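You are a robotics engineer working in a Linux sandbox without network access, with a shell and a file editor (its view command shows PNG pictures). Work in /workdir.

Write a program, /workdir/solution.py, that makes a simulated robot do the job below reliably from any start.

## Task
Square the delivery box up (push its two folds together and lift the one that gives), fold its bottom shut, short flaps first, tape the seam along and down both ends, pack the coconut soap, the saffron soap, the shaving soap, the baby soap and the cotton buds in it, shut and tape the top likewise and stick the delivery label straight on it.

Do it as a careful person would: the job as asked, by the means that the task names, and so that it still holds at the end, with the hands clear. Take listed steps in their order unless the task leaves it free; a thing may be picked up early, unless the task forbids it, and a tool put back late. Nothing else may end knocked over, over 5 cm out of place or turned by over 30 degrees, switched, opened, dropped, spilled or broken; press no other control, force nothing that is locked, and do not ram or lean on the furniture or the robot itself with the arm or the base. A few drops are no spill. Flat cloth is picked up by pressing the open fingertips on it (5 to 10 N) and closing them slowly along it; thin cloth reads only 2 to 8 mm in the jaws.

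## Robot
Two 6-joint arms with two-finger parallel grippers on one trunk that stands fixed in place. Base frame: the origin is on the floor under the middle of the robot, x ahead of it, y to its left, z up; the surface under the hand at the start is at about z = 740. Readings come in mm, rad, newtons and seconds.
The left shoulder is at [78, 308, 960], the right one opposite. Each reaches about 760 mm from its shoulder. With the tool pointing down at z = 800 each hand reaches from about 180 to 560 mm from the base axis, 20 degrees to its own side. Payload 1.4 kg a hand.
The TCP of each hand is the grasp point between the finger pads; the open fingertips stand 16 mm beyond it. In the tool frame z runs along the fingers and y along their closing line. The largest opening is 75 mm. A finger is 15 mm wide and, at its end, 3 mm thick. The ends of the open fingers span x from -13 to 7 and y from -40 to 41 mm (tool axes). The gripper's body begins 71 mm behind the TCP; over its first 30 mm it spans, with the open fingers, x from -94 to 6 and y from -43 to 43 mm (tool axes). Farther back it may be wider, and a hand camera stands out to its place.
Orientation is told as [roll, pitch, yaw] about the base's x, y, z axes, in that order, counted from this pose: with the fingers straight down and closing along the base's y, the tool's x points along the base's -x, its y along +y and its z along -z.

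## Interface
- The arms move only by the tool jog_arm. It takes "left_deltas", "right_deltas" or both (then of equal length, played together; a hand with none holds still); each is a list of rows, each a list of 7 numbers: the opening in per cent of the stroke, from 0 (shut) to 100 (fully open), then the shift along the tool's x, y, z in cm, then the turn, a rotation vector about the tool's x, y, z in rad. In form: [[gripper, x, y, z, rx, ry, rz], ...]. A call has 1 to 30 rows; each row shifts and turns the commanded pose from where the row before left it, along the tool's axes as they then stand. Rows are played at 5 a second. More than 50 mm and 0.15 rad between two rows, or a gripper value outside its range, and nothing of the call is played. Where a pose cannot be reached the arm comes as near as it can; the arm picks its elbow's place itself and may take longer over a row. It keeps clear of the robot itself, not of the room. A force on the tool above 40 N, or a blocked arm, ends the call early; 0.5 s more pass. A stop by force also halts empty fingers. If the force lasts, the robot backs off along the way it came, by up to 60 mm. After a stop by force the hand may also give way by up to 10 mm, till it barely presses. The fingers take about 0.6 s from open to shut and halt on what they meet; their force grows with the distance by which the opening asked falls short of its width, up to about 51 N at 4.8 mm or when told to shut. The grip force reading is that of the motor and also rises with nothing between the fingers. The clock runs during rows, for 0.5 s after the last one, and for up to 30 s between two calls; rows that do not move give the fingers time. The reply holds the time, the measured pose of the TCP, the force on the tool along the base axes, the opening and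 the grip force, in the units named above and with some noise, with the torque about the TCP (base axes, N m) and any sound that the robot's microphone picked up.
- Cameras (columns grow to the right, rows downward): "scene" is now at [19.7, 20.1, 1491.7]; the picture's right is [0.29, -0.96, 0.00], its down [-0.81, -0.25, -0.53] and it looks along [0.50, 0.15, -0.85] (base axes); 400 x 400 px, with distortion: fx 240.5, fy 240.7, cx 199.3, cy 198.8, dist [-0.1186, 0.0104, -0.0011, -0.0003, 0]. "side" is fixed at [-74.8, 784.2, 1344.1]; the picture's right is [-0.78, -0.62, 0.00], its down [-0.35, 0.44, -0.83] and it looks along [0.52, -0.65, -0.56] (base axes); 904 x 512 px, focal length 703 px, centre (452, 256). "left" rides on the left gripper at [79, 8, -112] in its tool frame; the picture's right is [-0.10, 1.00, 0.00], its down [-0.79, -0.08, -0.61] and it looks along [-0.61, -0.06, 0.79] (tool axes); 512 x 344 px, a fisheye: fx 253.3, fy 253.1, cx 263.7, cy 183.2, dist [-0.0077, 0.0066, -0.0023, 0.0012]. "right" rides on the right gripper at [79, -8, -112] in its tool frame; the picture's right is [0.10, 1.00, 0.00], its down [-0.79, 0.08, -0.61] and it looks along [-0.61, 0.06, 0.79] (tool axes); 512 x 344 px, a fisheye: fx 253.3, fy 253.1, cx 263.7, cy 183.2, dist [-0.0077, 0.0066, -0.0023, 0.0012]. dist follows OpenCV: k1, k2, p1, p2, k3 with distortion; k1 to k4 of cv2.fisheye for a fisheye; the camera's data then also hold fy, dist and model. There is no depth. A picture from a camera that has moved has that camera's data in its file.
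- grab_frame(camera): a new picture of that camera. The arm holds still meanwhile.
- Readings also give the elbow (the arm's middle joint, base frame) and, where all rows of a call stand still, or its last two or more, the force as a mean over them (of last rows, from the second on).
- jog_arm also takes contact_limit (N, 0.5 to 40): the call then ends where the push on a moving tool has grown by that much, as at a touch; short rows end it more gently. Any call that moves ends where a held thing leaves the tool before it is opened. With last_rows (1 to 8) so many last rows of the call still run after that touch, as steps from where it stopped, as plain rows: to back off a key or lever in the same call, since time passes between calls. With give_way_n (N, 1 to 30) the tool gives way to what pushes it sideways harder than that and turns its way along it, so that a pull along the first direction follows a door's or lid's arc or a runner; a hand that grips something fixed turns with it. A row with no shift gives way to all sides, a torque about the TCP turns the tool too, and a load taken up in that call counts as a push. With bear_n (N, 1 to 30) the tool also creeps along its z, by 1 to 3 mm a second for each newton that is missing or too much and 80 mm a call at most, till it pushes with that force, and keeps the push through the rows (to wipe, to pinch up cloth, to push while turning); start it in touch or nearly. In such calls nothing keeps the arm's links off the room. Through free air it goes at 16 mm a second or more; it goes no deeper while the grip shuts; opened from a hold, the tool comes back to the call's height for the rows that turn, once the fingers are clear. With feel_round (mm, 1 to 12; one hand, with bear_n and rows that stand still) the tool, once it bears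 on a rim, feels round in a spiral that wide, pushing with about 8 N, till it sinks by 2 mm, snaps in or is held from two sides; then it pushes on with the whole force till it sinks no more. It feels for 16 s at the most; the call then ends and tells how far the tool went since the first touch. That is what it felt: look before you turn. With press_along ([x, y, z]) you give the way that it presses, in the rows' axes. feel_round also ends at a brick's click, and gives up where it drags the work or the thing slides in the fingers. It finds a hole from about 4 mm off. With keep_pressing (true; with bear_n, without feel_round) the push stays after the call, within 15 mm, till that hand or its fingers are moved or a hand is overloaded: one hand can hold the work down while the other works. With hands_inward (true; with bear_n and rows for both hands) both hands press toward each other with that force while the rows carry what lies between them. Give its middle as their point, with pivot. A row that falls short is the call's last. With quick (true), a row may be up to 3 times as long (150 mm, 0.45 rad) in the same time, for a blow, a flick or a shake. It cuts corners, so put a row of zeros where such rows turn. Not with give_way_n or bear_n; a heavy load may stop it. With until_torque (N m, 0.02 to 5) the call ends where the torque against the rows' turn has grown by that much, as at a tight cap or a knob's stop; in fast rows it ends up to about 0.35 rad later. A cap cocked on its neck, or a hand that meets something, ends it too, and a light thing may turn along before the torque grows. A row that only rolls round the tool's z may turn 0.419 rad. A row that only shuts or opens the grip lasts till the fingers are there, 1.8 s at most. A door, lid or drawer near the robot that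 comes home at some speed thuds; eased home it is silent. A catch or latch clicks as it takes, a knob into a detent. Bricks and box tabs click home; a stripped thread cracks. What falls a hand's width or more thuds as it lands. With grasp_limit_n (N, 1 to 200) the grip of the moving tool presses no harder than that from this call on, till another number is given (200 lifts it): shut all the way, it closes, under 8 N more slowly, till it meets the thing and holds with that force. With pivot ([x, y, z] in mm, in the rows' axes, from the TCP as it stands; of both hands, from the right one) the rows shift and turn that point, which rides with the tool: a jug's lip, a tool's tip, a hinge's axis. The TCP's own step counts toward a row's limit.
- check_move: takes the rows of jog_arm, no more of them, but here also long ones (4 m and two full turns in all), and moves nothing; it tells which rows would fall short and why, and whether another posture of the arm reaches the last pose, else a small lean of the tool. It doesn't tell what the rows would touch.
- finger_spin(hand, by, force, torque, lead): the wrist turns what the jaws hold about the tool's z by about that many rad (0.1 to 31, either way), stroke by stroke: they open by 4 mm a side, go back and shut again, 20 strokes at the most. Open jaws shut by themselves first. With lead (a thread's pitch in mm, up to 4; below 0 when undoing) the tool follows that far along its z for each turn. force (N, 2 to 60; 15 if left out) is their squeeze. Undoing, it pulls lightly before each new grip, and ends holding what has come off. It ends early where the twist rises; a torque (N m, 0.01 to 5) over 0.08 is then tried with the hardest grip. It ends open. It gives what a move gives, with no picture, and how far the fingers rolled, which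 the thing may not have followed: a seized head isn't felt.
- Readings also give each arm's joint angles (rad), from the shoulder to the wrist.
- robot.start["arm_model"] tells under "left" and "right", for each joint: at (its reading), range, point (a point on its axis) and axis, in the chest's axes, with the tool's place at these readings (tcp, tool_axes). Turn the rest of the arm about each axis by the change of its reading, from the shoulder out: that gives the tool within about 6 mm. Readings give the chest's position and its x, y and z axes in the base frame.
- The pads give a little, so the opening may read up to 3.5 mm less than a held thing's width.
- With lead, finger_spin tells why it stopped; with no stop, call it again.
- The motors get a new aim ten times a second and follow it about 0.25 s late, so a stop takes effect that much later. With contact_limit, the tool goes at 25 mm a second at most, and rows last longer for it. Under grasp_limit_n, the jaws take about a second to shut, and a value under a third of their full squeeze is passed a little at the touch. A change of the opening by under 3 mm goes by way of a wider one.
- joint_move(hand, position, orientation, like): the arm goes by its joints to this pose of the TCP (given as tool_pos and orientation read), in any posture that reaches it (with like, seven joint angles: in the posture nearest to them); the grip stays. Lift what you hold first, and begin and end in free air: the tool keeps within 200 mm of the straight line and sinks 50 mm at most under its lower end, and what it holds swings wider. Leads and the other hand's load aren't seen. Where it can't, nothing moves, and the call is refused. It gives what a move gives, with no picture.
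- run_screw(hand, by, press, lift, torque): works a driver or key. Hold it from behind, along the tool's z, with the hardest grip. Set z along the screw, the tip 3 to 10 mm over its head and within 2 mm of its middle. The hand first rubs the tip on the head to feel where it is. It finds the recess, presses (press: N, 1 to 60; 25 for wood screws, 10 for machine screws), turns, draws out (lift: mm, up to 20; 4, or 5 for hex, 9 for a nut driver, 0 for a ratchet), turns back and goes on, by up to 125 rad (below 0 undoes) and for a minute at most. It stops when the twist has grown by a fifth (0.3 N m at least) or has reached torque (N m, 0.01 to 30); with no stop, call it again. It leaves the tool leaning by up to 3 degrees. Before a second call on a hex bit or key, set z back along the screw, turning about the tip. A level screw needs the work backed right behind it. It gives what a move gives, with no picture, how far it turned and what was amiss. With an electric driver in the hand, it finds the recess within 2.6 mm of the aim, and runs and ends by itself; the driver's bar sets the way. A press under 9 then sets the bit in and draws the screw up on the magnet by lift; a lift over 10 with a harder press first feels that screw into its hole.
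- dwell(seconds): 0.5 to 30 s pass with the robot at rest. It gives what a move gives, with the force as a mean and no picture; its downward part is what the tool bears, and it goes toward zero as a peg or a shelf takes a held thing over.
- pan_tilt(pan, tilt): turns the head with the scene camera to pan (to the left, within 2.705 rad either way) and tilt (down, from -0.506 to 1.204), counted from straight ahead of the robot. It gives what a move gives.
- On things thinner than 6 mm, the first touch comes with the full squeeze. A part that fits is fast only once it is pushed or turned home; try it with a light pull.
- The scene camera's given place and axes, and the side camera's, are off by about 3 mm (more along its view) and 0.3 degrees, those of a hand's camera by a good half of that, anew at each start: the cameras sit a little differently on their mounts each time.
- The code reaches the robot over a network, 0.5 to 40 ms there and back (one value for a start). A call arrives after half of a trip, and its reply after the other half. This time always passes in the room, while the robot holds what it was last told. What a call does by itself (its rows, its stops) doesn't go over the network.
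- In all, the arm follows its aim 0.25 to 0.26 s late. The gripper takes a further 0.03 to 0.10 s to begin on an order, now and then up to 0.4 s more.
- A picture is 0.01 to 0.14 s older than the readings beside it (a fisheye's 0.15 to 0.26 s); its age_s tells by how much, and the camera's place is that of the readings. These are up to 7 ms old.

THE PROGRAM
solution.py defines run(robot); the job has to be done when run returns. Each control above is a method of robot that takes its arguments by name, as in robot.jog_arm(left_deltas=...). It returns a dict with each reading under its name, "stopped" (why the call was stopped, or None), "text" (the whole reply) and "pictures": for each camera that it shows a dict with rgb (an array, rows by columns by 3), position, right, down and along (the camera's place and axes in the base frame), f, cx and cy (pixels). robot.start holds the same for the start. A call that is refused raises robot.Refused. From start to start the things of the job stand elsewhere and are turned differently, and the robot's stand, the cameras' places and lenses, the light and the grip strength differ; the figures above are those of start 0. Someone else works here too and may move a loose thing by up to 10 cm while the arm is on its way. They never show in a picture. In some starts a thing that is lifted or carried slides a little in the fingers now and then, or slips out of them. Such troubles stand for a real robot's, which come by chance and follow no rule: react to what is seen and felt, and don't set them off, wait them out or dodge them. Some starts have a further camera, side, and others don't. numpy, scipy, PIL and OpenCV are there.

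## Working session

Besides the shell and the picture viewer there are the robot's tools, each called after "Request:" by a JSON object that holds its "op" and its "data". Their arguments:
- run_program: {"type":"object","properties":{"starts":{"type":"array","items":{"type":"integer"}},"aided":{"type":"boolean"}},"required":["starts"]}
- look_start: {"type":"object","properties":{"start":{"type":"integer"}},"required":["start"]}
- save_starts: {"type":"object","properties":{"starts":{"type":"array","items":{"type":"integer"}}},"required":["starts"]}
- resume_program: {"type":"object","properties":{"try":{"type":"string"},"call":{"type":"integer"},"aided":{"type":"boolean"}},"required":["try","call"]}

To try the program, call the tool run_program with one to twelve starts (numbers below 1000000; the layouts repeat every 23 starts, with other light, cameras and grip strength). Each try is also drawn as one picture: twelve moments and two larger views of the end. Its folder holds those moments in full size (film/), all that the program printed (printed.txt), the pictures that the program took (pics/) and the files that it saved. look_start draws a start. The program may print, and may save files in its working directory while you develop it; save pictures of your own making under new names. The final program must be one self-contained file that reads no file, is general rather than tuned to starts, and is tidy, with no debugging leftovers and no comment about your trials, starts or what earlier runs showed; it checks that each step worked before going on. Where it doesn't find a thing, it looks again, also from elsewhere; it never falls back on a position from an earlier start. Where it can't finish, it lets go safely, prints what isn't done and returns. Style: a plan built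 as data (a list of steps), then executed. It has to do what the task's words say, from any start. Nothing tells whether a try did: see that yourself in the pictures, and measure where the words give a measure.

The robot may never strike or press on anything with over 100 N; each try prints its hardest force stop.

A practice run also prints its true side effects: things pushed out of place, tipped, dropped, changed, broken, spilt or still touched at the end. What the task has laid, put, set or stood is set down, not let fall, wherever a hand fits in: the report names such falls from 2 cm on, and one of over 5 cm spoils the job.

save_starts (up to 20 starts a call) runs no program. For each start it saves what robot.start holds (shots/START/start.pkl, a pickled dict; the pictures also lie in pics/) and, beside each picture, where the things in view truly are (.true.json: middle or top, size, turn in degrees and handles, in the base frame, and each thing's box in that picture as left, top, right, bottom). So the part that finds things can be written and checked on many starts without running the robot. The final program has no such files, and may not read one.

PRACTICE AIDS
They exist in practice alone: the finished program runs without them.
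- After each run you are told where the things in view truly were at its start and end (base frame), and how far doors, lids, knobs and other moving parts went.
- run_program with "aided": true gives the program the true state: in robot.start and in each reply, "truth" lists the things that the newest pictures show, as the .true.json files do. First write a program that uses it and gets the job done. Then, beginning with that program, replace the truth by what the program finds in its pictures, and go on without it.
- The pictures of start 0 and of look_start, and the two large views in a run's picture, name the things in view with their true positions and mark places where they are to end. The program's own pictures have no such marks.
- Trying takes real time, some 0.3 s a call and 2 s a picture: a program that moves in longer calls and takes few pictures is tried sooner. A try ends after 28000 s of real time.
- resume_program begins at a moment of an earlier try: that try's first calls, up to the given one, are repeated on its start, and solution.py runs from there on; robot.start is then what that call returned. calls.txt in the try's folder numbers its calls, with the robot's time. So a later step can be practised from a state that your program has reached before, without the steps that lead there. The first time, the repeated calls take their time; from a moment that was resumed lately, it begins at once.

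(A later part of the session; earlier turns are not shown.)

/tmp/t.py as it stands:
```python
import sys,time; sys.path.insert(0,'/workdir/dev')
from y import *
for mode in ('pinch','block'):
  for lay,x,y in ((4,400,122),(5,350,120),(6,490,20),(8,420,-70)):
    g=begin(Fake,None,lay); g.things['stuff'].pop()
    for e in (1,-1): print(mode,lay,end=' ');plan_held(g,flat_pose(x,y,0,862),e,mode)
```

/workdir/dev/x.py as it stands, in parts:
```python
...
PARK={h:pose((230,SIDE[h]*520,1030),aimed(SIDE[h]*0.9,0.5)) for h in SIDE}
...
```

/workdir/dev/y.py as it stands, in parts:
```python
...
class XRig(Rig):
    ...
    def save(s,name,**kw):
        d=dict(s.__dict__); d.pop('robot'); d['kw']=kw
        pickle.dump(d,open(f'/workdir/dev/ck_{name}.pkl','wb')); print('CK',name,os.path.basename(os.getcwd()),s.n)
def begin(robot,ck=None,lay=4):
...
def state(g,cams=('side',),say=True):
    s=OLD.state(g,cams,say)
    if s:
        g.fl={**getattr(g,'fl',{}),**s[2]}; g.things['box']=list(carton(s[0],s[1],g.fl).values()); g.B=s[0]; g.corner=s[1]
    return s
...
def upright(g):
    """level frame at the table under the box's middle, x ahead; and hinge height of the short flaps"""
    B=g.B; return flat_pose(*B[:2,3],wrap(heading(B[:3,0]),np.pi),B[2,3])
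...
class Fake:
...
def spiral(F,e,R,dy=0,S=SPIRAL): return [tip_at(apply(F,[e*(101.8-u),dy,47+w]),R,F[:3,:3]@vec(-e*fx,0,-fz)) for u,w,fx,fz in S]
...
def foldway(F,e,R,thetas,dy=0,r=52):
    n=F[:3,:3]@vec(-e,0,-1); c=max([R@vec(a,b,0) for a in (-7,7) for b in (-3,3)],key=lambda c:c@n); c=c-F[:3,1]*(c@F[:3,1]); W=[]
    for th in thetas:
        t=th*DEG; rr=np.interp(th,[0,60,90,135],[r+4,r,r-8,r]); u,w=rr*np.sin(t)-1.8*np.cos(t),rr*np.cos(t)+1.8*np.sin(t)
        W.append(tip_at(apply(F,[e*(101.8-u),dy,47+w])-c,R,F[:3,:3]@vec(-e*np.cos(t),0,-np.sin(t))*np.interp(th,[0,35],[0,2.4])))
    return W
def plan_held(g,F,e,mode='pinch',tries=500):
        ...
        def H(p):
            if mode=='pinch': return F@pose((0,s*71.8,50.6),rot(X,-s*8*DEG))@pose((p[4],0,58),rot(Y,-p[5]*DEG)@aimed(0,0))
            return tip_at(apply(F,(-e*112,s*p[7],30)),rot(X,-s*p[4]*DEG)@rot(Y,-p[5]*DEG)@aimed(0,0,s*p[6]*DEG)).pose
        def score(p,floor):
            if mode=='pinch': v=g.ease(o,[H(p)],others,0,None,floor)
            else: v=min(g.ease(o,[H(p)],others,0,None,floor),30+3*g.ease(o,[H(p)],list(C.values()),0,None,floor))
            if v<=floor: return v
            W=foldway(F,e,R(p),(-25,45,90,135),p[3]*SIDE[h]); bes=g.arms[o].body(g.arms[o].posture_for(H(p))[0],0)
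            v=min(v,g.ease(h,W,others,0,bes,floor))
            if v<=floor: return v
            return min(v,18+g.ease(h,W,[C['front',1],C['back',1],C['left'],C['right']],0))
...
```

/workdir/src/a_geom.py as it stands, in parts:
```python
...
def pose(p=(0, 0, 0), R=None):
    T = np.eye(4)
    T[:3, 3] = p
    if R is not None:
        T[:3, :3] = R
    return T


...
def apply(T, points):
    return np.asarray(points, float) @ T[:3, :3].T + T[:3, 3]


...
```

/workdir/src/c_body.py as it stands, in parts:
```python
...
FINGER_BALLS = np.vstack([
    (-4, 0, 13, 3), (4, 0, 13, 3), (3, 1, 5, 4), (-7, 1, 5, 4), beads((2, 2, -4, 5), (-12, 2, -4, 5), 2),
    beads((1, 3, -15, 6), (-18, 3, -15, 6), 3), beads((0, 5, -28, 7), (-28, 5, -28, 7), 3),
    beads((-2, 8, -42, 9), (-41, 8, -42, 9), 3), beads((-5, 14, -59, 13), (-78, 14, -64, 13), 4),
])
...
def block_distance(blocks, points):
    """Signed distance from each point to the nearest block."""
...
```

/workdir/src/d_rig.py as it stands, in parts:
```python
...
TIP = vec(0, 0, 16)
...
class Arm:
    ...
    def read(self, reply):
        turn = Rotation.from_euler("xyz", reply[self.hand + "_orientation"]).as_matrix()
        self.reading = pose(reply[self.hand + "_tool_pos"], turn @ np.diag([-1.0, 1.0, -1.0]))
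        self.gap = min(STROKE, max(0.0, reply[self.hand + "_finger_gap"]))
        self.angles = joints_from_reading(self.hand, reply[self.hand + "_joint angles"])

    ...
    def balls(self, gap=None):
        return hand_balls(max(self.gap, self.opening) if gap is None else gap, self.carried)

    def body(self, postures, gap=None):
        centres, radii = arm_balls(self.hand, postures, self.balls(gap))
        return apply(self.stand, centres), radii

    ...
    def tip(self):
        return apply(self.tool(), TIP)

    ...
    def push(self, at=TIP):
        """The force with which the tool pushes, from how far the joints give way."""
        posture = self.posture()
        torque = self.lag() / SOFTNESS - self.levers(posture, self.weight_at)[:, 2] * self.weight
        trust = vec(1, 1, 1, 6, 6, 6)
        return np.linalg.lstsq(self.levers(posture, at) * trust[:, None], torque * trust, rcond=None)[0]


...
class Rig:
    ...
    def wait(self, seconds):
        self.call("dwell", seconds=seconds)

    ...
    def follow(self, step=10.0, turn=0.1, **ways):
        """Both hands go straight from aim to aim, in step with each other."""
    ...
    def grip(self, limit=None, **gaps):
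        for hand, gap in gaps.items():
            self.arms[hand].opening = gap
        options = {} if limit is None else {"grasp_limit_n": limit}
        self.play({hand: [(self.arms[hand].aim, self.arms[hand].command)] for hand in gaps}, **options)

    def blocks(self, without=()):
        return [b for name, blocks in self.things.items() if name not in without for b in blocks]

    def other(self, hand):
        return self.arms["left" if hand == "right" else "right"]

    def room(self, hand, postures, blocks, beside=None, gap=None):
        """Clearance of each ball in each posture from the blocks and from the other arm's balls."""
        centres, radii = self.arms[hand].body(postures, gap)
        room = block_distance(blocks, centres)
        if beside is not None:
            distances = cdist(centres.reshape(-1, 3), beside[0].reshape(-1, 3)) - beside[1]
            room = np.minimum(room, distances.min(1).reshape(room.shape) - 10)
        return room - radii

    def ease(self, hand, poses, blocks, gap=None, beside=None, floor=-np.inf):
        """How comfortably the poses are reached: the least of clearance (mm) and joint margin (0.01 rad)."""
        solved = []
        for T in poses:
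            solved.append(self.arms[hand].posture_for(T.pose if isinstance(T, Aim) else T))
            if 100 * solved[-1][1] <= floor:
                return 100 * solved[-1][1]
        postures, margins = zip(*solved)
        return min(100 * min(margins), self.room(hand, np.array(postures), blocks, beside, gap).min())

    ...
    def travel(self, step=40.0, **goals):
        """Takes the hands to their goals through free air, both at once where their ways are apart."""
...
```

```bash
cd /workdir && python3 - <<'E'
s=open('src/d_rig.py').read()
s=s.replace('''    def room(self, hand, postures, blocks, beside=None, gap=None):
        """Clearance of each ball in each posture from the blocks and from the other arm's balls."""
        centres, radii = self.arms[hand].body(postures, gap)
        room = block_distance(blocks, centres)
''','''    def room(self, hand, postures, blocks, beside=None, gap=None, touched=()):
        """Clearance of each ball in each posture; the fingers alone may meet the touched blocks."""
        centres, radii = self.arms[hand].body(postures, gap)
        room = block_distance(blocks, centres)
        if touched:
            rest = slice(2 * len(FINGER_BALLS), None)
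            room[:, rest] = np.minimum(room[:, rest], block_distance(touched, centres[:, rest]) + 10)
''')
s=s.replace("gap=None, beside=None, floor=-np.inf):","gap=None, beside=None, floor=-np.inf, touched=()):").replace("np.array(postures), blocks, beside, gap).min())","np.array(postures), blocks, beside, gap, touched).min())")
open('src/d_rig.py','w').write(s)
s=open('dev/y.py').read()
s=s.replace("if mode=='pinch': v=g.ease(o,[H(p)],others,0,None,floor)","if mode=='pinch': v=g.ease(o,[H(p)],others,0,None,floor,list(C.values()))")
open('dev/y.py','w').write(s)
E
sed -i "s/('pinch','block')/('pinch',)/" /tmp/t.py; python3 /tmp/t.py
cat > solution.py <<'E'
import sys; sys.path.insert(0,'/workdir/dev')
from y import *
def run(robot):
    g=begin(robot,'up')
    cams=('side','scene')
    for e,hold in ((1,0),(-1,10)):
        F=upright(g); h,R,dy,H=plan_held(g,F,e); o=g.other(h).hand
        g.grip(**{h:0,o:30})
        g.travel(**{o:H@pose((0,0,-45))}); g.follow(**{o:H}); g.grip(**{o:0})
        g.travel(**{h:foldway(F,e,R,[-22],dy)[0]})
        for th in ((-10,0,10,20),(30,45,60),(75,90),(105,120),(135,145)):
            w=foldway(F,e,R,th,dy); g.follow(5,**{h:w}); state(g,cams[:1]); print(th,g.arms[h].tip()-apply(w[-1].pose,TIP),g.arms[h].push(),g.arms[o].push())
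        if hold: g.wait(hold)
        g.follow(10,**{h:spiral(F,e,R,dy,[(35,0,0,0),(20,50,0,0),(10,70,0,0)])}); state(g,cams)
        g.travel(**{h:PARK[h]}); g.grip(**{o:30}); g.follow(**{o:H@pose((0,0,-45))}); g.travel(**{o:PARK[o]}); state(g,cams)
    g.save('short')
E
```

```text
pinch 4 left 1 36 [ 13.  33.  10. -19. -71.  57.] | right 1 7 [ 40.  28. -62.  20.  17.   4.] | 
pinch 4 left -1 21 [ 22.  15. 115.  18.  85.  35.] | right -1 25 [24. 25. 69. -3. 85. 16.] | 
pinch 5 left 1 36 [ 12.  29.   7. -18. -76.  55.] | right 1 18 [ 26.  24. 120.   7. -83.  59.] | 
pinch 5 left -1 22 [24. 27. 77.  4. 82. 25.] | right -1 27 [21. 17. 96. 15. 73.  9.] | 
pinch 6 left 1 9 [ 39.  31. -68.  -0. -27.  37.] | right 1 15 [ 35.  60. 117.  20. -83.  57.] | 
pinch 6 left -1 20 [ 27.  15. 118.  12.  69.  36.] | right -1 21 [ 23.  15. 114.  17.  84.  36.] | 
pinch 8 left 1 6 [ 33.  25. -69.   4. -80.  51.] | right 1 31 [ 17.  34.  10. -20. -69.  44.] | 
pinch 8 left -1 25 [29. 19. 83. -5. 85. 19.] | right -1 19 [17. 33. 72. 17. 76. 31.] | 
```

Request:
{"op": "resume_program", "data": {"try": "017_start4", "call": 56, "aided": true}}

```text
start 4: the program ran to its end; ended at 180 s after 49 calls; force stops 0; side effects: none; picture: runs/022_start4/film.png
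truly, at the start (base frame, mm): delivery box middle [410.0, 200.0, 742.0], turned -90.0 degrees; coconut soap middle [316.0, 441.0, 766.0], turned 145.0 degrees; delivery box inside top [365.0, 200.0, 813.0], turned -90.0 degrees; saffron soap middle [543.0, 493.0, 766.0], turned 148.0 degrees; shaving soap middle [514.0, 339.0, 760.0], turned 90.0 degrees; baby soap middle [582.0, 207.0, 764.0], turned 98.0 degrees; cotton buds middle [578.0, 395.0, 762.0], turned -89.0 degrees; delivery label middle [313.0, -135.0, 815.0], turned -90.0 degrees; delivery box back bottom flap middle [324.0, 60.0, 751.0], turned to 0.0 degrees (shut 90.0, open 0.0); label feeder middle [351.0, -135.0, 777.0], turned -90.0 degrees; delivery box back wall middle [410.0, 60.0, 751.0], turned to 178.0 degrees (shut 90.0, open 0.0); delivery box front bottom flap middle [324.0, 200.0, 742.0], turned to 0.0 degrees (shut 90.0, open 0.0); delivery box left bottom flap middle [328.0, 230.0, 748.0], turned to 0.0 degrees (shut 90.0, open 0.0); delivery box back top flap middle [496.0, 60.0, 751.0], turned to 0.0 degrees (shut 90.0, open 0.0); delivery box left wall middle [410.0, 230.0, 748.0], turned to 2.0 degrees (shut 90.0, open 0.0); display hook middle [352.0, 542.0, 751.0], turned -87.0 degrees
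truly, at the end (base frame, mm): delivery box middle [373.0, 196.0, 861.0], turned 177.0 degrees; coconut soap middle [316.0, 441.0, 766.0], turned 145.0 degrees; delivery box inside top [369.0, 124.0, 906.0], turned 177.0 degrees; saffron soap middle [543.0, 493.0, 766.0], turned 148.0 degrees; shaving soap middle [514.0, 339.0, 760.0], turned 90.0 degrees; baby soap middle [582.0, 207.0, 764.0], turned 98.0 degrees; cotton buds middle [578.0, 395.0, 762.0], turned -89.0 degrees; delivery label middle [313.0, -135.0, 815.0], turned -90.0 degrees; display hook middle [352.0, 542.0, 751.0], turned -87.0 degrees; pink face cloth middle [381.0, -421.0, 760.0], its own corners [[315.0, -353.0, 748.0], [306.0, -480.0, 744.0], [458.0, -497.0, 745.0], [459.0, -319.0, 743.0]], 33% lying open; display hook middle [352.0, 603.0, 751.0], turned -92.0 degrees; display hook middle [352.0, 659.0, 751.0], turned -88.0 degrees; delivery box front bottom flap middle [373.0, 195.0, 948.0], turned to 1.5 degrees (shut 90.0, open 0.0); red price ticket middle [465.0, 535.0, 755.0], turned -87.0 degrees; thumb nut middle [465.0, 605.0, 747.0], turned -90.0 degrees; purple bath sock middle [430.0, -674.0, 745.0], its own corners (two of the hem, then the upper outer ends) [[311.0, -576.0, 748.0], [400.0, -739.0, 746.0], [582.0, -737.0, 747.0], [579.0, -675.0, 750.0]], the middle of its top edge [414.0, -656.0, 745.0], 100% lying open
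truly, parts that move: delivery box back bottom flap turns from 90 (shut) to 0 (open) degrees: 0 at the start, 0 to 1.6 on the way, 1.4 at the end; delivery box back wall turns from 90 (shut) to 0 (open) degrees: 178 at the start, 85.3 to 178 on the way, 86.6 at the end; delivery box front bottom flap turns from 90 (shut) to 0 (open) degrees: 0 at the start, 0 to 7.3 on the way, 1.5 at the end; delivery box left bottom flap turns from 90 (shut) to 0 (open) degrees: 0 at the start, -0.1 to 7.2 on the way, 1 at the end; delivery box back top flap turns from 90 (shut) to 0 (open) degrees: 0 at the start, 0 to 1.6 on the way, 1.3 at the end; delivery box left wall turns from 90 (shut) to 0 (open) degrees: 2 at the start, 2 to 94.7 on the way, 93.4 at the end; delivery box right bottom flap turns from 90 (shut) to 0 (open) degrees: 0 at the start, -2.5 to 3.6 on the way, -1.3 at the end; delivery box right wall turns from 90 (shut) to 0 (open) degrees: 86.1 at the start, 84.8 to 94.7 on the way, 93.4 at the end
left 1 36 [ 13.  33.  10. -19. -57.  60.] | right 1 14 [ 31.  35. 109.  20. -56.  39.] | 
63 box [399. 133. 861.] x [-1.    0.07 -0.  ] z [0. 0. 1.] c 86.8 bb=2 fb=0 lb=2 rb=0 bt=1
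(-10, 0, 10, 20) [-0.9   1.22  4.75] [-0.36 -0.13 -1.99] [ 1.64  0.85 -1.15]
65 box [394. 132. 861.] x [-1.    0.08 -0.  ] z [-0. -0.  1.] c 86.8 bb=2 fb=0 lb=7 rb=0 bt=1
(30, 45, 60) [17.45  0.02 30.89] [ 0.22 -1.47 -8.13] [ 1.64  0.85 -1.15]
67 box [339. 136. 861.] x [-1.    0.06 -0.  ] z [-0.  0.  1.] c 86.7 bb=2 fb=0 lb=4 rb=0 bt=1 lt=0
(75, 90) [2.02 5.25 0.61] [ 0.01 -0.83 -2.72] [ 1.63  0.84 -1.14]
69 box [340. 136. 866.] x [-1.    0.06  0.04] z [ 0.04 -0.01  1.  ] c 86.7 bb=2 fb=0 lb=2 rb=0 bt=2 lt=0
(105, 120) [16.86  2.96 27.21] [ 2.75 -2.17 -8.18] [ 1.67  0.83 -1.13]
71 box [351. 135. 873.] x [-0.99  0.06  0.13] z [ 0.13 -0.02  0.99] c 86.7 bb=1 fb=0 lb=-0 rb=0 lt=0
(135, 145) [34.44 -1.59 49.48] [ 3.34 -2.43 -9.78] [ 1.58  0.73 -1.1 ]
74 box [335. 137. 861.] x [-1.    0.06 -0.  ] z [-0. -0.  1.] c 86.7 bb=1 fb=0 lb=1 rb=0 bt=2
left -1 23 [23. 22. 89. 12. 85. 24.] | right -1 26 [23. 15. 95. 12. 79. 14.] | 
87 box [346. 136. 863.] x [-1.    0.05  0.02] z [ 0.02 -0.    1.  ] c 87.2 bb=1 fb=1 lb=1 rb=4 rt=1
(-10, 0, 10, 20) [-1.62 -1.    2.29] [ 1.58  0.48 -1.45] [  1.1   -0.83 -11.2 ]
89 box [375. 135. 861.] x [-1.    0.03  0.  ] z [ 0. -0.  1.] c 94.3 bb=1 fb=1 lb=1 rb=2 rt=1
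(30, 45, 60) [-1.48 -5.13 -2.15] [ 1.35  0.2  -2.02] [-0.12  0.03 -3.51]
91 box [377. 135. 861.] x [-1.    0.03  0.  ] z [ 0. -0.  1.] c 94.1 bb=1 fb=1 lb=1 rb=2 rt=1
(75, 90) [-5.53 -7.34 -7.77] [ 0.37  0.37 -1.25] [-0.11 -0.02 -3.42]
93 box [377. 138. 861.] x [-1.    0.03  0.  ] z [ 0. -0.  1.] c 94.1 bb=1 fb=1 lb=1 rb=2 rt=1
(105, 120) [-3.32 -2.25  6.97] [-0.07  1.71 -5.26] [-0.08 -0.34 -3.42]
95 box [376. 139. 862.] x [-1.    0.04 -0.01] z [-0.01  0.    1.  ] c 94.7 bb=1 fb=1 lb=1 rb=-2 rt=1
(135, 145) [ 4.42  3.57 26.97] [ 0.18  3.58 -9.99] [-0.18 -0.46 -3.24]
99 box [376. 139. 861.] x [-1.    0.03  0.  ] z [0. 0. 1.] c 93.6 bb=1 fb=1 lb=1 rb=-1 ft=1 rt=1
CK short 022_start4 105
```

```bash
cd /workdir; ls; ls src dev runs | head -100; wc -l src/*.py dev/*.py; cat solution.py
```

```text
dev
pics
runs
shots
solution.py
src
start0
view
dev:
__pycache__
cal1.pkl
cal1.py
cal2.py
cal3.py
cal4.py
cal5.py
ck_dia.pkl
ck_gun.pkl
ck_gun2.pkl
ck_gun3.pkl
ck_gun4.pkl
ck_short.pkl
ck_sq.pkl
ck_sq120.pkl
ck_sq150.pkl
ck_sq90.pkl
ck_sqL120.pkl
ck_tube.pkl
ck_up.pkl
exp_held.py
layouts.pkl
mont.py
pr.sh
selfcol.pkl
sh.py
truth.py
x.py
y.py

runs:
003_start0
004_start4
004_start8
005_start4
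006_start4
007_start4
008_start4
009_start4
010_start4
011_start4
012_start4
013_start4
014_start4
015_start4
016_start4
017_start4
018_start4
019_start4
020_start4
021_start4
022_start4

src:
__pycache__
a_geom.py
b_model.py
c_body.py
d_rig.py
  243 src/a_geom.py
  101 src/b_model.py
   63 src/c_body.py
  309 src/d_rig.py
   49 dev/cal1.py
   27 dev/cal2.py
   33 dev/cal3.py
   35 dev/cal4.py
   32 dev/cal5.py
   40 dev/exp_held.py
   15 dev/mont.py
    7 dev/sh.py
   12 dev/truth.py
  184 dev/x.py
  121 dev/y.py
 1271 total
import sys; sys.path.insert(0,'/workdir/dev')
from y import *
def run(robot):
    g=begin(robot,'up')
    cams=('side','scene')
    for e,hold in ((1,0),(-1,10)):
        F=upright(g); h,R,dy,H=plan_held(g,F,e); o=g.other(h).hand
        g.grip(**{h:0,o:30})
        g.travel(**{o:H@pose((0,0,-45))}); g.follow(**{o:H}); g.grip(**{o:0})
        g.travel(**{h:foldway(F,e,R,[-22],dy)[0]})
        for th in ((-10,0,10,20),(30,45,60),(75,90),(105,120),(135,145)):
            w=foldway(F,e,R,th,dy); g.follow(5,**{h:w}); state(g,cams[:1]); print(th,g.arms[h].tip()-apply(w[-1].pose,TIP),g.arms[h].push(),g.arms[o].push())
        if hold: g.wait(hold)
        g.follow(10,**{h:spiral(F,e,R,dy,[(35,0,0,0),(20,50,0,0),(10,70,0,0)])}); state(g,cams)
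        g.travel(**{h:PARK[h]}); g.grip(**{o:30}); g.follow(**{o:H@pose((0,0,-45))}); g.travel(**{o:PARK[o]}); state(g,cams)
    g.save('short')
```

```bash
cd /workdir; cat src/a_geom.py src/b_model.py src/c_body.py
```

```text
import math

import cv2
import numpy as np
from scipy import ndimage
from scipy.optimize import least_squares
from scipy.spatial.distance import cdist
from scipy.spatial.transform import Rotation

# ----------------------------------------------------------------------------------------------
# Geometry (mm and rad; poses are 4 x 4 matrices in the base frame)
# ----------------------------------------------------------------------------------------------

X, Y, Z = np.eye(3)
DEG = math.pi / 180
TABLE = 740.0


def vec(*values):
    return np.array(values, float)


def unit(v):
    v = np.asarray(v, float)
    return v / np.linalg.norm(v)


def rot(axis, angle):
    return cv2.Rodrigues(np.asarray(axis, float) * angle)[0]


def rotvec(R):
    return Rotation.from_matrix(R[:3, :3]).as_rotvec()


def pose(p=(0, 0, 0), R=None):
    T = np.eye(4)
    T[:3, 3] = p
    if R is not None:
        T[:3, :3] = R
    return T


def inv(T):
    return pose(-T[:3, :3].T @ T[:3, 3], T[:3, :3].T)


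def apply(T, points):
    return np.asarray(points, float) @ T[:3, :3].T + T[:3, 3]


def shifted(T, by):
    return pose(T[:3, 3] + by, T[:3, :3])


def turn_about(point, axis, angle):
    R = rot(axis, angle)
    return pose(point - R @ point, R)


def blend(A, B, s):
    turn = rotvec(A[:3, :3].T @ B[:3, :3])
    return pose(A[:3, 3] + s * (B[:3, 3] - A[:3, 3]), A[:3, :3] @ rot(turn, s))


def apart(A, B):
    """Distance and angle between two poses."""
    return np.linalg.norm(A[:3, 3] - B[:3, 3]), np.linalg.norm(rotvec(A[:3, :3].T @ B[:3, :3]))


def wrap(angle, period=2 * math.pi):
    return (angle + period / 2) % period - period / 2


def heading(v):
    return math.atan2(v[1], v[0])


def level(angle):
    return vec(math.cos(angle), math.sin(angle), 0)


def flat_pose(x, y, yaw, z=TABLE):
    return pose((x, y, z), rot(Z, yaw))


def tool_axes(fingers, closing):
    """Tool orientation from the fingers' direction and, roughly, their closing line."""
    z = unit(fingers)
    x = unit(np.cross(closing, z))
    return np.column_stack([x, np.cross(z, x), z])


def aimed(yaw, lean, roll=0.0):
    """Tool that leans from straight down toward the heading yaw and is rolled about its fingers."""
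    return rot(Z, yaw) @ rot(Y, -lean) @ np.diag([-1.0, 1.0, -1.0]) @ rot(Z, roll)


# ----------------------------------------------------------------------------------------------
# Arm kinematics
# ----------------------------------------------------------------------------------------------

SIDE = {"left": 1, "right": -1}
JOINT_AXES = (Z, Y, Y, Y, Z, X)
JOINT_ZERO = vec(0, 0, math.pi / 2, 0, 0, 0)
LINKS = (vec(20, 0, 0), vec(0, 0, 264), vec(245, 0, 60), vec(74, 0, 0), vec(0, 0, 0), vec(166.3, 0, -44))
TOOL_IN_WRIST = np.column_stack([-Z, Y, X])
JOINT_LOW = vec(-2.58, -1.535, 0.035, -1.535, -1.535, -2.059)
JOINT_HIGH = vec(2.58, 2.059, 3.054, 1.535, 1.535, 2.059)


def arm_base(hand):
    return vec(60, 300 * SIDE[hand], 960)


def joints_from_reading(hand, a):
    s = SIDE[hand]
    return vec(-s * a[0], a[1], a[3], a[4], s * (a[5] - math.pi / 2), -s * a[6])


def joints_as_reading(hand, q):
    s = SIDE[hand]
    return [float(a) for a in (-s * q[0], q[1], 0, q[2], q[3], s * q[4] + math.pi / 2, -s * q[5])]


def chain(hand, q):
    """Tool pose, and each joint's point, axis and link orientation."""
    p, R, points, axes, frames = arm_base(hand), np.eye(3), [], [], []
    for axis, angle, link in zip(JOINT_AXES, q - JOINT_ZERO, LINKS):
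        points.append(p)
        axes.append(R @ axis)
        R = R @ rot(axis, angle)
        frames.append(R)
        p = p + R @ link
    return pose(p, R @ TOOL_IN_WRIST), np.array(points), np.array(axes), frames


def forward(hand, q):
    return chain(hand, q)[0]


def jacobian(hand, q):
    T, points, axes, _ = chain(hand, q)
    return np.vstack([np.cross(axes, T[:3, 3] - points).T, axes.T])


def inverse(hand, T):
    """Joint angles for a tool pose, and their least margin to a limit (below 0: out of reach)."""
    R = T[:3, :3] @ TOOL_IN_WRIST.T
    wrist = T[:3, 3] - R @ LINKS[5] - arm_base(hand)
    q1 = heading(wrist)
    M = rot(Z, -q1) @ R
    pitch = math.atan2(-M[2, 0], M[0, 0])
    q5 = math.asin(max(-1.0, min(1.0, M[1, 0])))
    q6 = math.atan2(-M[1, 2], M[1, 1])
    out = math.hypot(wrist[0], wrist[1]) - LINKS[0][0] - LINKS[3][0] * math.cos(pitch)
    up = wrist[2] + LINKS[3][0] * math.sin(pitch)
    upper, fore, span = LINKS[1][2], math.hypot(LINKS[2][0], LINKS[2][2]), math.hypot(out, up)
    bend = math.acos(max(-1.0, min(1.0, (span ** 2 - upper ** 2 - fore ** 2) / (2 * upper * fore))))
    q2 = math.atan2(out, up) - math.atan2(fore * math.sin(bend), upper + fore * math.cos(bend))
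    q3 = bend + math.atan2(LINKS[2][2], LINKS[2][0])
    q = vec(q1, q2, q3, wrap(pitch - q2 - q3 + math.pi / 2), q5, q6)
    margin = min((q - JOINT_LOW).min(), (JOINT_HIGH - q).min(), (upper + fore - 3 - span) / 100)
    return q, margin


# ----------------------------------------------------------------------------------------------
# Cameras
# ----------------------------------------------------------------------------------------------

class View:
    """A picture with its lens and its camera's pose."""

    def __init__(self, data):
        self.rgb = np.asarray(data["rgb"])
        self.height, self.width = self.rgb.shape[:2]
        axes = np.column_stack([data["right"], data["down"], data["along"]])
        self.pose = pose(data["position"], Rotation.from_matrix(axes).as_matrix())
        self.focal = vec(data["f"], data.get("fy", data["f"]))
        self.centre = vec(data["cx"], data["cy"])
        self.model = data.get("model", "pinhole")
        self.dist = np.asarray(data.get("dist", np.zeros(5)), float)
        self.hidden = None

    def _distort(self, x, y):
        k1, k2, p1, p2, k3 = self.dist
        r2 = x * x + y * y
        gain = 1 + r2 * (k1 + r2 * (k2 + r2 * k3))
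        return (x * gain + 2 * p1 * x * y + p2 * (r2 + 2 * x * x),
                y * gain + p1 * (r2 + 2 * y * y) + 2 * p2 * x * y)

    def _fisheye_gain(self, angle):
        a2 = angle * angle
        return 1 + a2 * (self.dist[0] + a2 * (self.dist[1] + a2 * (self.dist[2] + a2 * self.dist[3])))

    def pixels(self, local):
        """Pixels of points given in the camera's own frame."""
        x, y, z = local[..., 0], local[..., 1], local[..., 2]
        if self.model == "fisheye":
            r = np.maximum(np.hypot(x, y), 1e-9)
            angle = np.minimum(np.arctan2(r, z), 1.8)
            scale = angle * self._fisheye_gain(angle) / r
            u, v = x * scale, y * scale
        else:
            z = np.maximum(z, 1e-3)
            u, v = self._distort(np.clip(x / z, -3, 3), np.clip(y / z, -3, 3))
        return np.stack([u, v], -1) * self.focal + self.centre

    def project(self, points):
        return self.pixels(apply(inv(self.pose), points))

    def local_rays(self, pixels):
        n = (np.asarray(pixels, float) - self.centre) / self.focal
        u, v = n[..., 0], n[..., 1]
        if self.model == "fisheye":
            r = np.maximum(np.hypot(u, v), 1e-9)
            angle = r
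            for _ in range(5):
                angle = r / self._fisheye_gain(angle)
            return np.stack([u / r * np.sin(angle), v / r * np.sin(angle), np.cos(angle)], -1)
        x, y = u, v
        for _ in range(15):
            du, dv = self._distort(x, y)
            x, y = x + u - du, y + v - dv
        rays = np.stack([x, y, np.ones_like(x)], -1)
        return rays / np.linalg.norm(rays, axis=-1, keepdims=True)

    def rays(self, pixels):
        return self.local_rays(pixels) @ self.pose[:3, :3].T

    def on_level(self, pixels, z):
        """Where the pixels' rays meet the level plane at height z."""
        rays, eye = self.rays(pixels), self.pose[:3, 3]
        return eye + rays * ((z - eye[2]) / np.minimum(rays[..., 2:], -1e-6))

    def usable(self, pixels, border=3):
        u, v = pixels[..., 0], pixels[..., 1]
        ok = (u >= border) & (v >= border) & (u < self.width - 1 - border) & (v < self.height - 1 - border)
        if self.model == "fisheye":
            ok &= np.hypot(u - self.centre[0], v - self.centre[1]) < 1.03 * self.focal[0]
        if self.hidden is not None:
            ok &= ~self.hidden[np.where(ok, v, 0).astype(int), np.where(ok, u, 0).astype(int)]
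        return ok
from a_geom import *

# ----------------------------------------------------------------------------------------------
# Shapes made of blocks: a block is a pair of its middle's pose and its half sizes
# ----------------------------------------------------------------------------------------------

CARD = 3.6
LENGTH, WIDTH = 200.0, 140.0
HALF_HEIGHT = {"front": 50.6, "right": 47.0, "back": 50.6, "left": 47.0}
FLAP = 71.3
WALLS = ("front", "right", "back", "left")
FLAT = 2.2 * DEG


def block(T, low, high):
    low, high = vec(*low), vec(*high)
    return T @ pose((low + high) / 2), np.abs(high - low) / 2


def wall_frames(corner):
    """Each wall's inner face (x along it, y inward, z toward the top) about the box's middle."""
    along, across = X * LENGTH / 2, level(corner) * WIDTH / 2
    return {"front": pose(-across), "right": pose(along, rot(Z, corner)),
            "back": pose(across, rot(Z, math.pi)), "left": pose(-along, rot(Z, corner + math.pi))}


def carton(T, corner=90 * DEG, flaps=None):
    """Blocks of the box at pose T; flaps maps (wall, +1 top or -1 bottom) to the inward fold."""
    blocks = {}
    for name, frame in wall_frames(corner).items():
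        half, high = (LENGTH if name in ("front", "back") else WIDTH) / 2, HALF_HEIGHT[name]
        blocks[name] = block(T @ frame, (-half - 1, -CARD, -high), (half + 1, 0, high))
        for end in (1, -1):
            fold = (flaps or {}).get((name, end), 0.0)
            hinge = T @ frame @ pose((0, -CARD / 2, end * high), rot(X, -end * fold))
            blocks[name, end] = block(hinge, (2.3 - half, -CARD / 2, 0), (half - 2.3, CARD / 2, end * FLAP))
    return blocks


def ray_depths(blocks, eye, rays):
    """How far along each ray the nearest block is met (infinite where none is)."""
    nearest = np.full(rays.shape[:-1], np.inf)
    for T, half in blocks:
        origin = (eye - T[:3, 3]) @ T[:3, :3]
        slope = 1 / (rays @ T[:3, :3] + 1e-12)
        a, b = (-half - origin) * slope, (half - origin) * slope
        enter, leave = np.minimum(a, b).max(-1), np.maximum(a, b).min(-1)
        nearest = np.where((enter < leave) & (enter > 0) & (enter < nearest), enter, nearest)
    return nearest


def sample(image, pixels):
    """The image's values at fractional pixels, for an array of any shape."""
    flat = pixels.reshape(-1, 2).astype(np.float32)
    count = len(flat)
    flat = np.resize(flat, (count // 1000 + 1, 1000, 2))
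    values = cv2.remap(image, flat, None, cv2.INTER_LINEAR, borderMode=cv2.BORDER_REPLICATE)
    return values.reshape((-1,) + image.shape[2:])[:count].reshape(pixels.shape[:-1] + image.shape[2:])


class Outline:
    """Points on the visible rims of a shape, each tied to its block, with outward normals in the picture."""

    def __init__(self, view, blocks, screens=(), spacing=7.0):
        eye, owner, local, tangent = view.pose[:3, 3], [], [], []
        for index, (T, half) in enumerate(blocks):
            seen = (eye - T[:3, 3]) @ T[:3, :3]
            for a, b, c in ((0, 1, 2), (1, 2, 0), (2, 0, 1)):
                count = int(2 * half[a] / spacing)
                for sb, sc in ((1, 1), (1, -1), (-1, 1), (-1, -1)):
                    if count and (sb * seen[b] > half[b]) != (sc * seen[c] > half[c]):
                        points = np.zeros((count, 3))
                        points[:, a] = (np.arange(count) + 0.5) * 2 / count - 1
                        points[:, b], points[:, c] = sb, sc
                        owner += [index] * count
                        local += list(points)
                        tangent += [T[:3, a]] * count
        self.owner, self.local = np.array(owner, int), np.reshape(local, (-1, 3))
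        points = self.points(blocks)
        self.pixels = view.project(points)
        along = view.project(points + np.reshape(tangent, (-1, 3))) - self.pixels
        scale = np.linalg.norm(along, axis=1)
        self.normals = np.column_stack([along[:, 1], -along[:, 0]]) / np.maximum(scale, 1e-9)[:, None]
        inward = view.project(self.points(blocks, 0.99)) - self.pixels
        self.normals *= np.where((inward * self.normals).sum(1) > 0, -1, 1)[:, None]
        depth = np.linalg.norm(points - eye, axis=1)
        free = ray_depths(list(blocks) + list(screens), eye, (points - eye) / depth[:, None]) > depth - 0.5
        self.behind = ray_depths(blocks, eye, view.rays(self.pixels + 1.0 * self.normals)) - depth
        self.outer = np.isinf(self.behind)
        for out in (2.5, 4.0, 6.0):
            self.outer &= np.isinf(ray_depths(blocks, eye, view.rays(self.pixels + out * self.normals)))
        self.keep(free & view.usable(self.pixels) & (scale * spacing > 1.0))

    def points(self, blocks, shrink=1.0):
        poses, halves = np.array([b[0] for b in blocks])[self.owner], np.array([b[1] for b in blocks])[self.owner]
        return np.einsum("nij,nj->ni", poses[:, :3, :3], self.local * halves * shrink) + poses[:, :3, 3]

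    def keep(self, chosen):
        for name in ("owner", "local", "pixels", "normals", "behind", "outer"):
            setattr(self, name, getattr(self, name)[chosen])
        return self
from b_model import *

# ----------------------------------------------------------------------------------------------
# The arm as a set of balls, for keeping clear of things
# ----------------------------------------------------------------------------------------------


def beads(start, end, count):
    return np.linspace(start, end, count)


ARM_BALLS = {
    1: beads((0, 0, 60, 42), (0, 0, 264, 46), 5),
    2: beads((30, 0, 55, 42), (215, 0, 60, 34), 6),
    3: np.array([(0, 14, 0, 36), (0, -14, 0, 36), (35, 0, 55, 32), (74, 0, 48, 36), (74, 0, 70, 36)]),
}
HAND_BALLS = np.vstack([
    beads((-44, 0, -118, 35), (-44, 0, -175, 36), 3),
    *[beads((x, -36, -86, 16), (x, 36, -86, 16), 4) for x in (-82, -57, -31, -6)],
    beads((0, 0, -130, 10), (60, 0, -124, 10), 4), (83, 0, -121, 25),
])
FINGER_BALLS = np.vstack([
    (-4, 0, 13, 3), (4, 0, 13, 3), (3, 1, 5, 4), (-7, 1, 5, 4), beads((2, 2, -4, 5), (-12, 2, -4, 5), 2),
    beads((1, 3, -15, 6), (-18, 3, -15, 6), 3), beads((0, 5, -28, 7), (-28, 5, -28, 7), 3),
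    beads((-2, 8, -42, 9), (-41, 8, -42, 9), 3), beads((-5, 14, -59, 13), (-78, 14, -64, 13), 4),
])


def turns(axis, angles):
    K = np.cross(np.eye(3), axis)
    return np.eye(3) + np.sin(angles)[:, None, None] * K + (1 - np.cos(angles))[:, None, None] * (K @ K)


def hand_balls(gap, carried=None):
    """Balls of the gripper in the tool frame, the fingers first."""
    finger = FINGER_BALLS + (0, gap / 2, 0, 0)
    return np.vstack([finger, finger * (1, -1, 1, 1), HAND_BALLS] + ([] if carried is None else [carried]))


def arm_balls(hand, postures, tool_balls):
    """Centres (posture, ball, 3) and radii of the tool's and the links' balls."""
    angles = np.atleast_2d(postures) - JOINT_ZERO
    p, R = np.tile(arm_base(hand), (len(angles), 1)), np.eye(3)
    centres = []
    for joint, (axis, link) in enumerate(zip(JOINT_AXES, LINKS)):
        R = R @ turns(axis, angles[:, joint])
        if joint in ARM_BALLS:
            centres.append(p[:, None] + ARM_BALLS[joint][:, :3] @ R.transpose(0, 2, 1))
        p = p + R @ link
    centres.insert(0, p[:, None] + tool_balls[:, :3] @ (R @ TOOL_IN_WRIST).transpose(0, 2, 1))
    return np.concatenate(centres, 1), np.concatenate([tool_balls[:, 3]] + [b[:, 3] for b in ARM_BALLS.values()])


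def block_distance(blocks, points):
    """Signed distance from each point to the nearest block."""
    nearest = np.full(points.shape[:-1], np.inf)
    for T, half in blocks:
        out = np.abs((points - T[:3, 3]) @ T[:3, :3]) - half
        beyond = np.maximum(out, 0)
        distance = np.sqrt(np.einsum("...i,...i", beyond, beyond))
        inside = np.maximum(np.maximum(out[..., 0], out[..., 1]), out[..., 2])
        nearest = np.minimum(nearest, distance + np.minimum(inside, 0))
    return nearest
```

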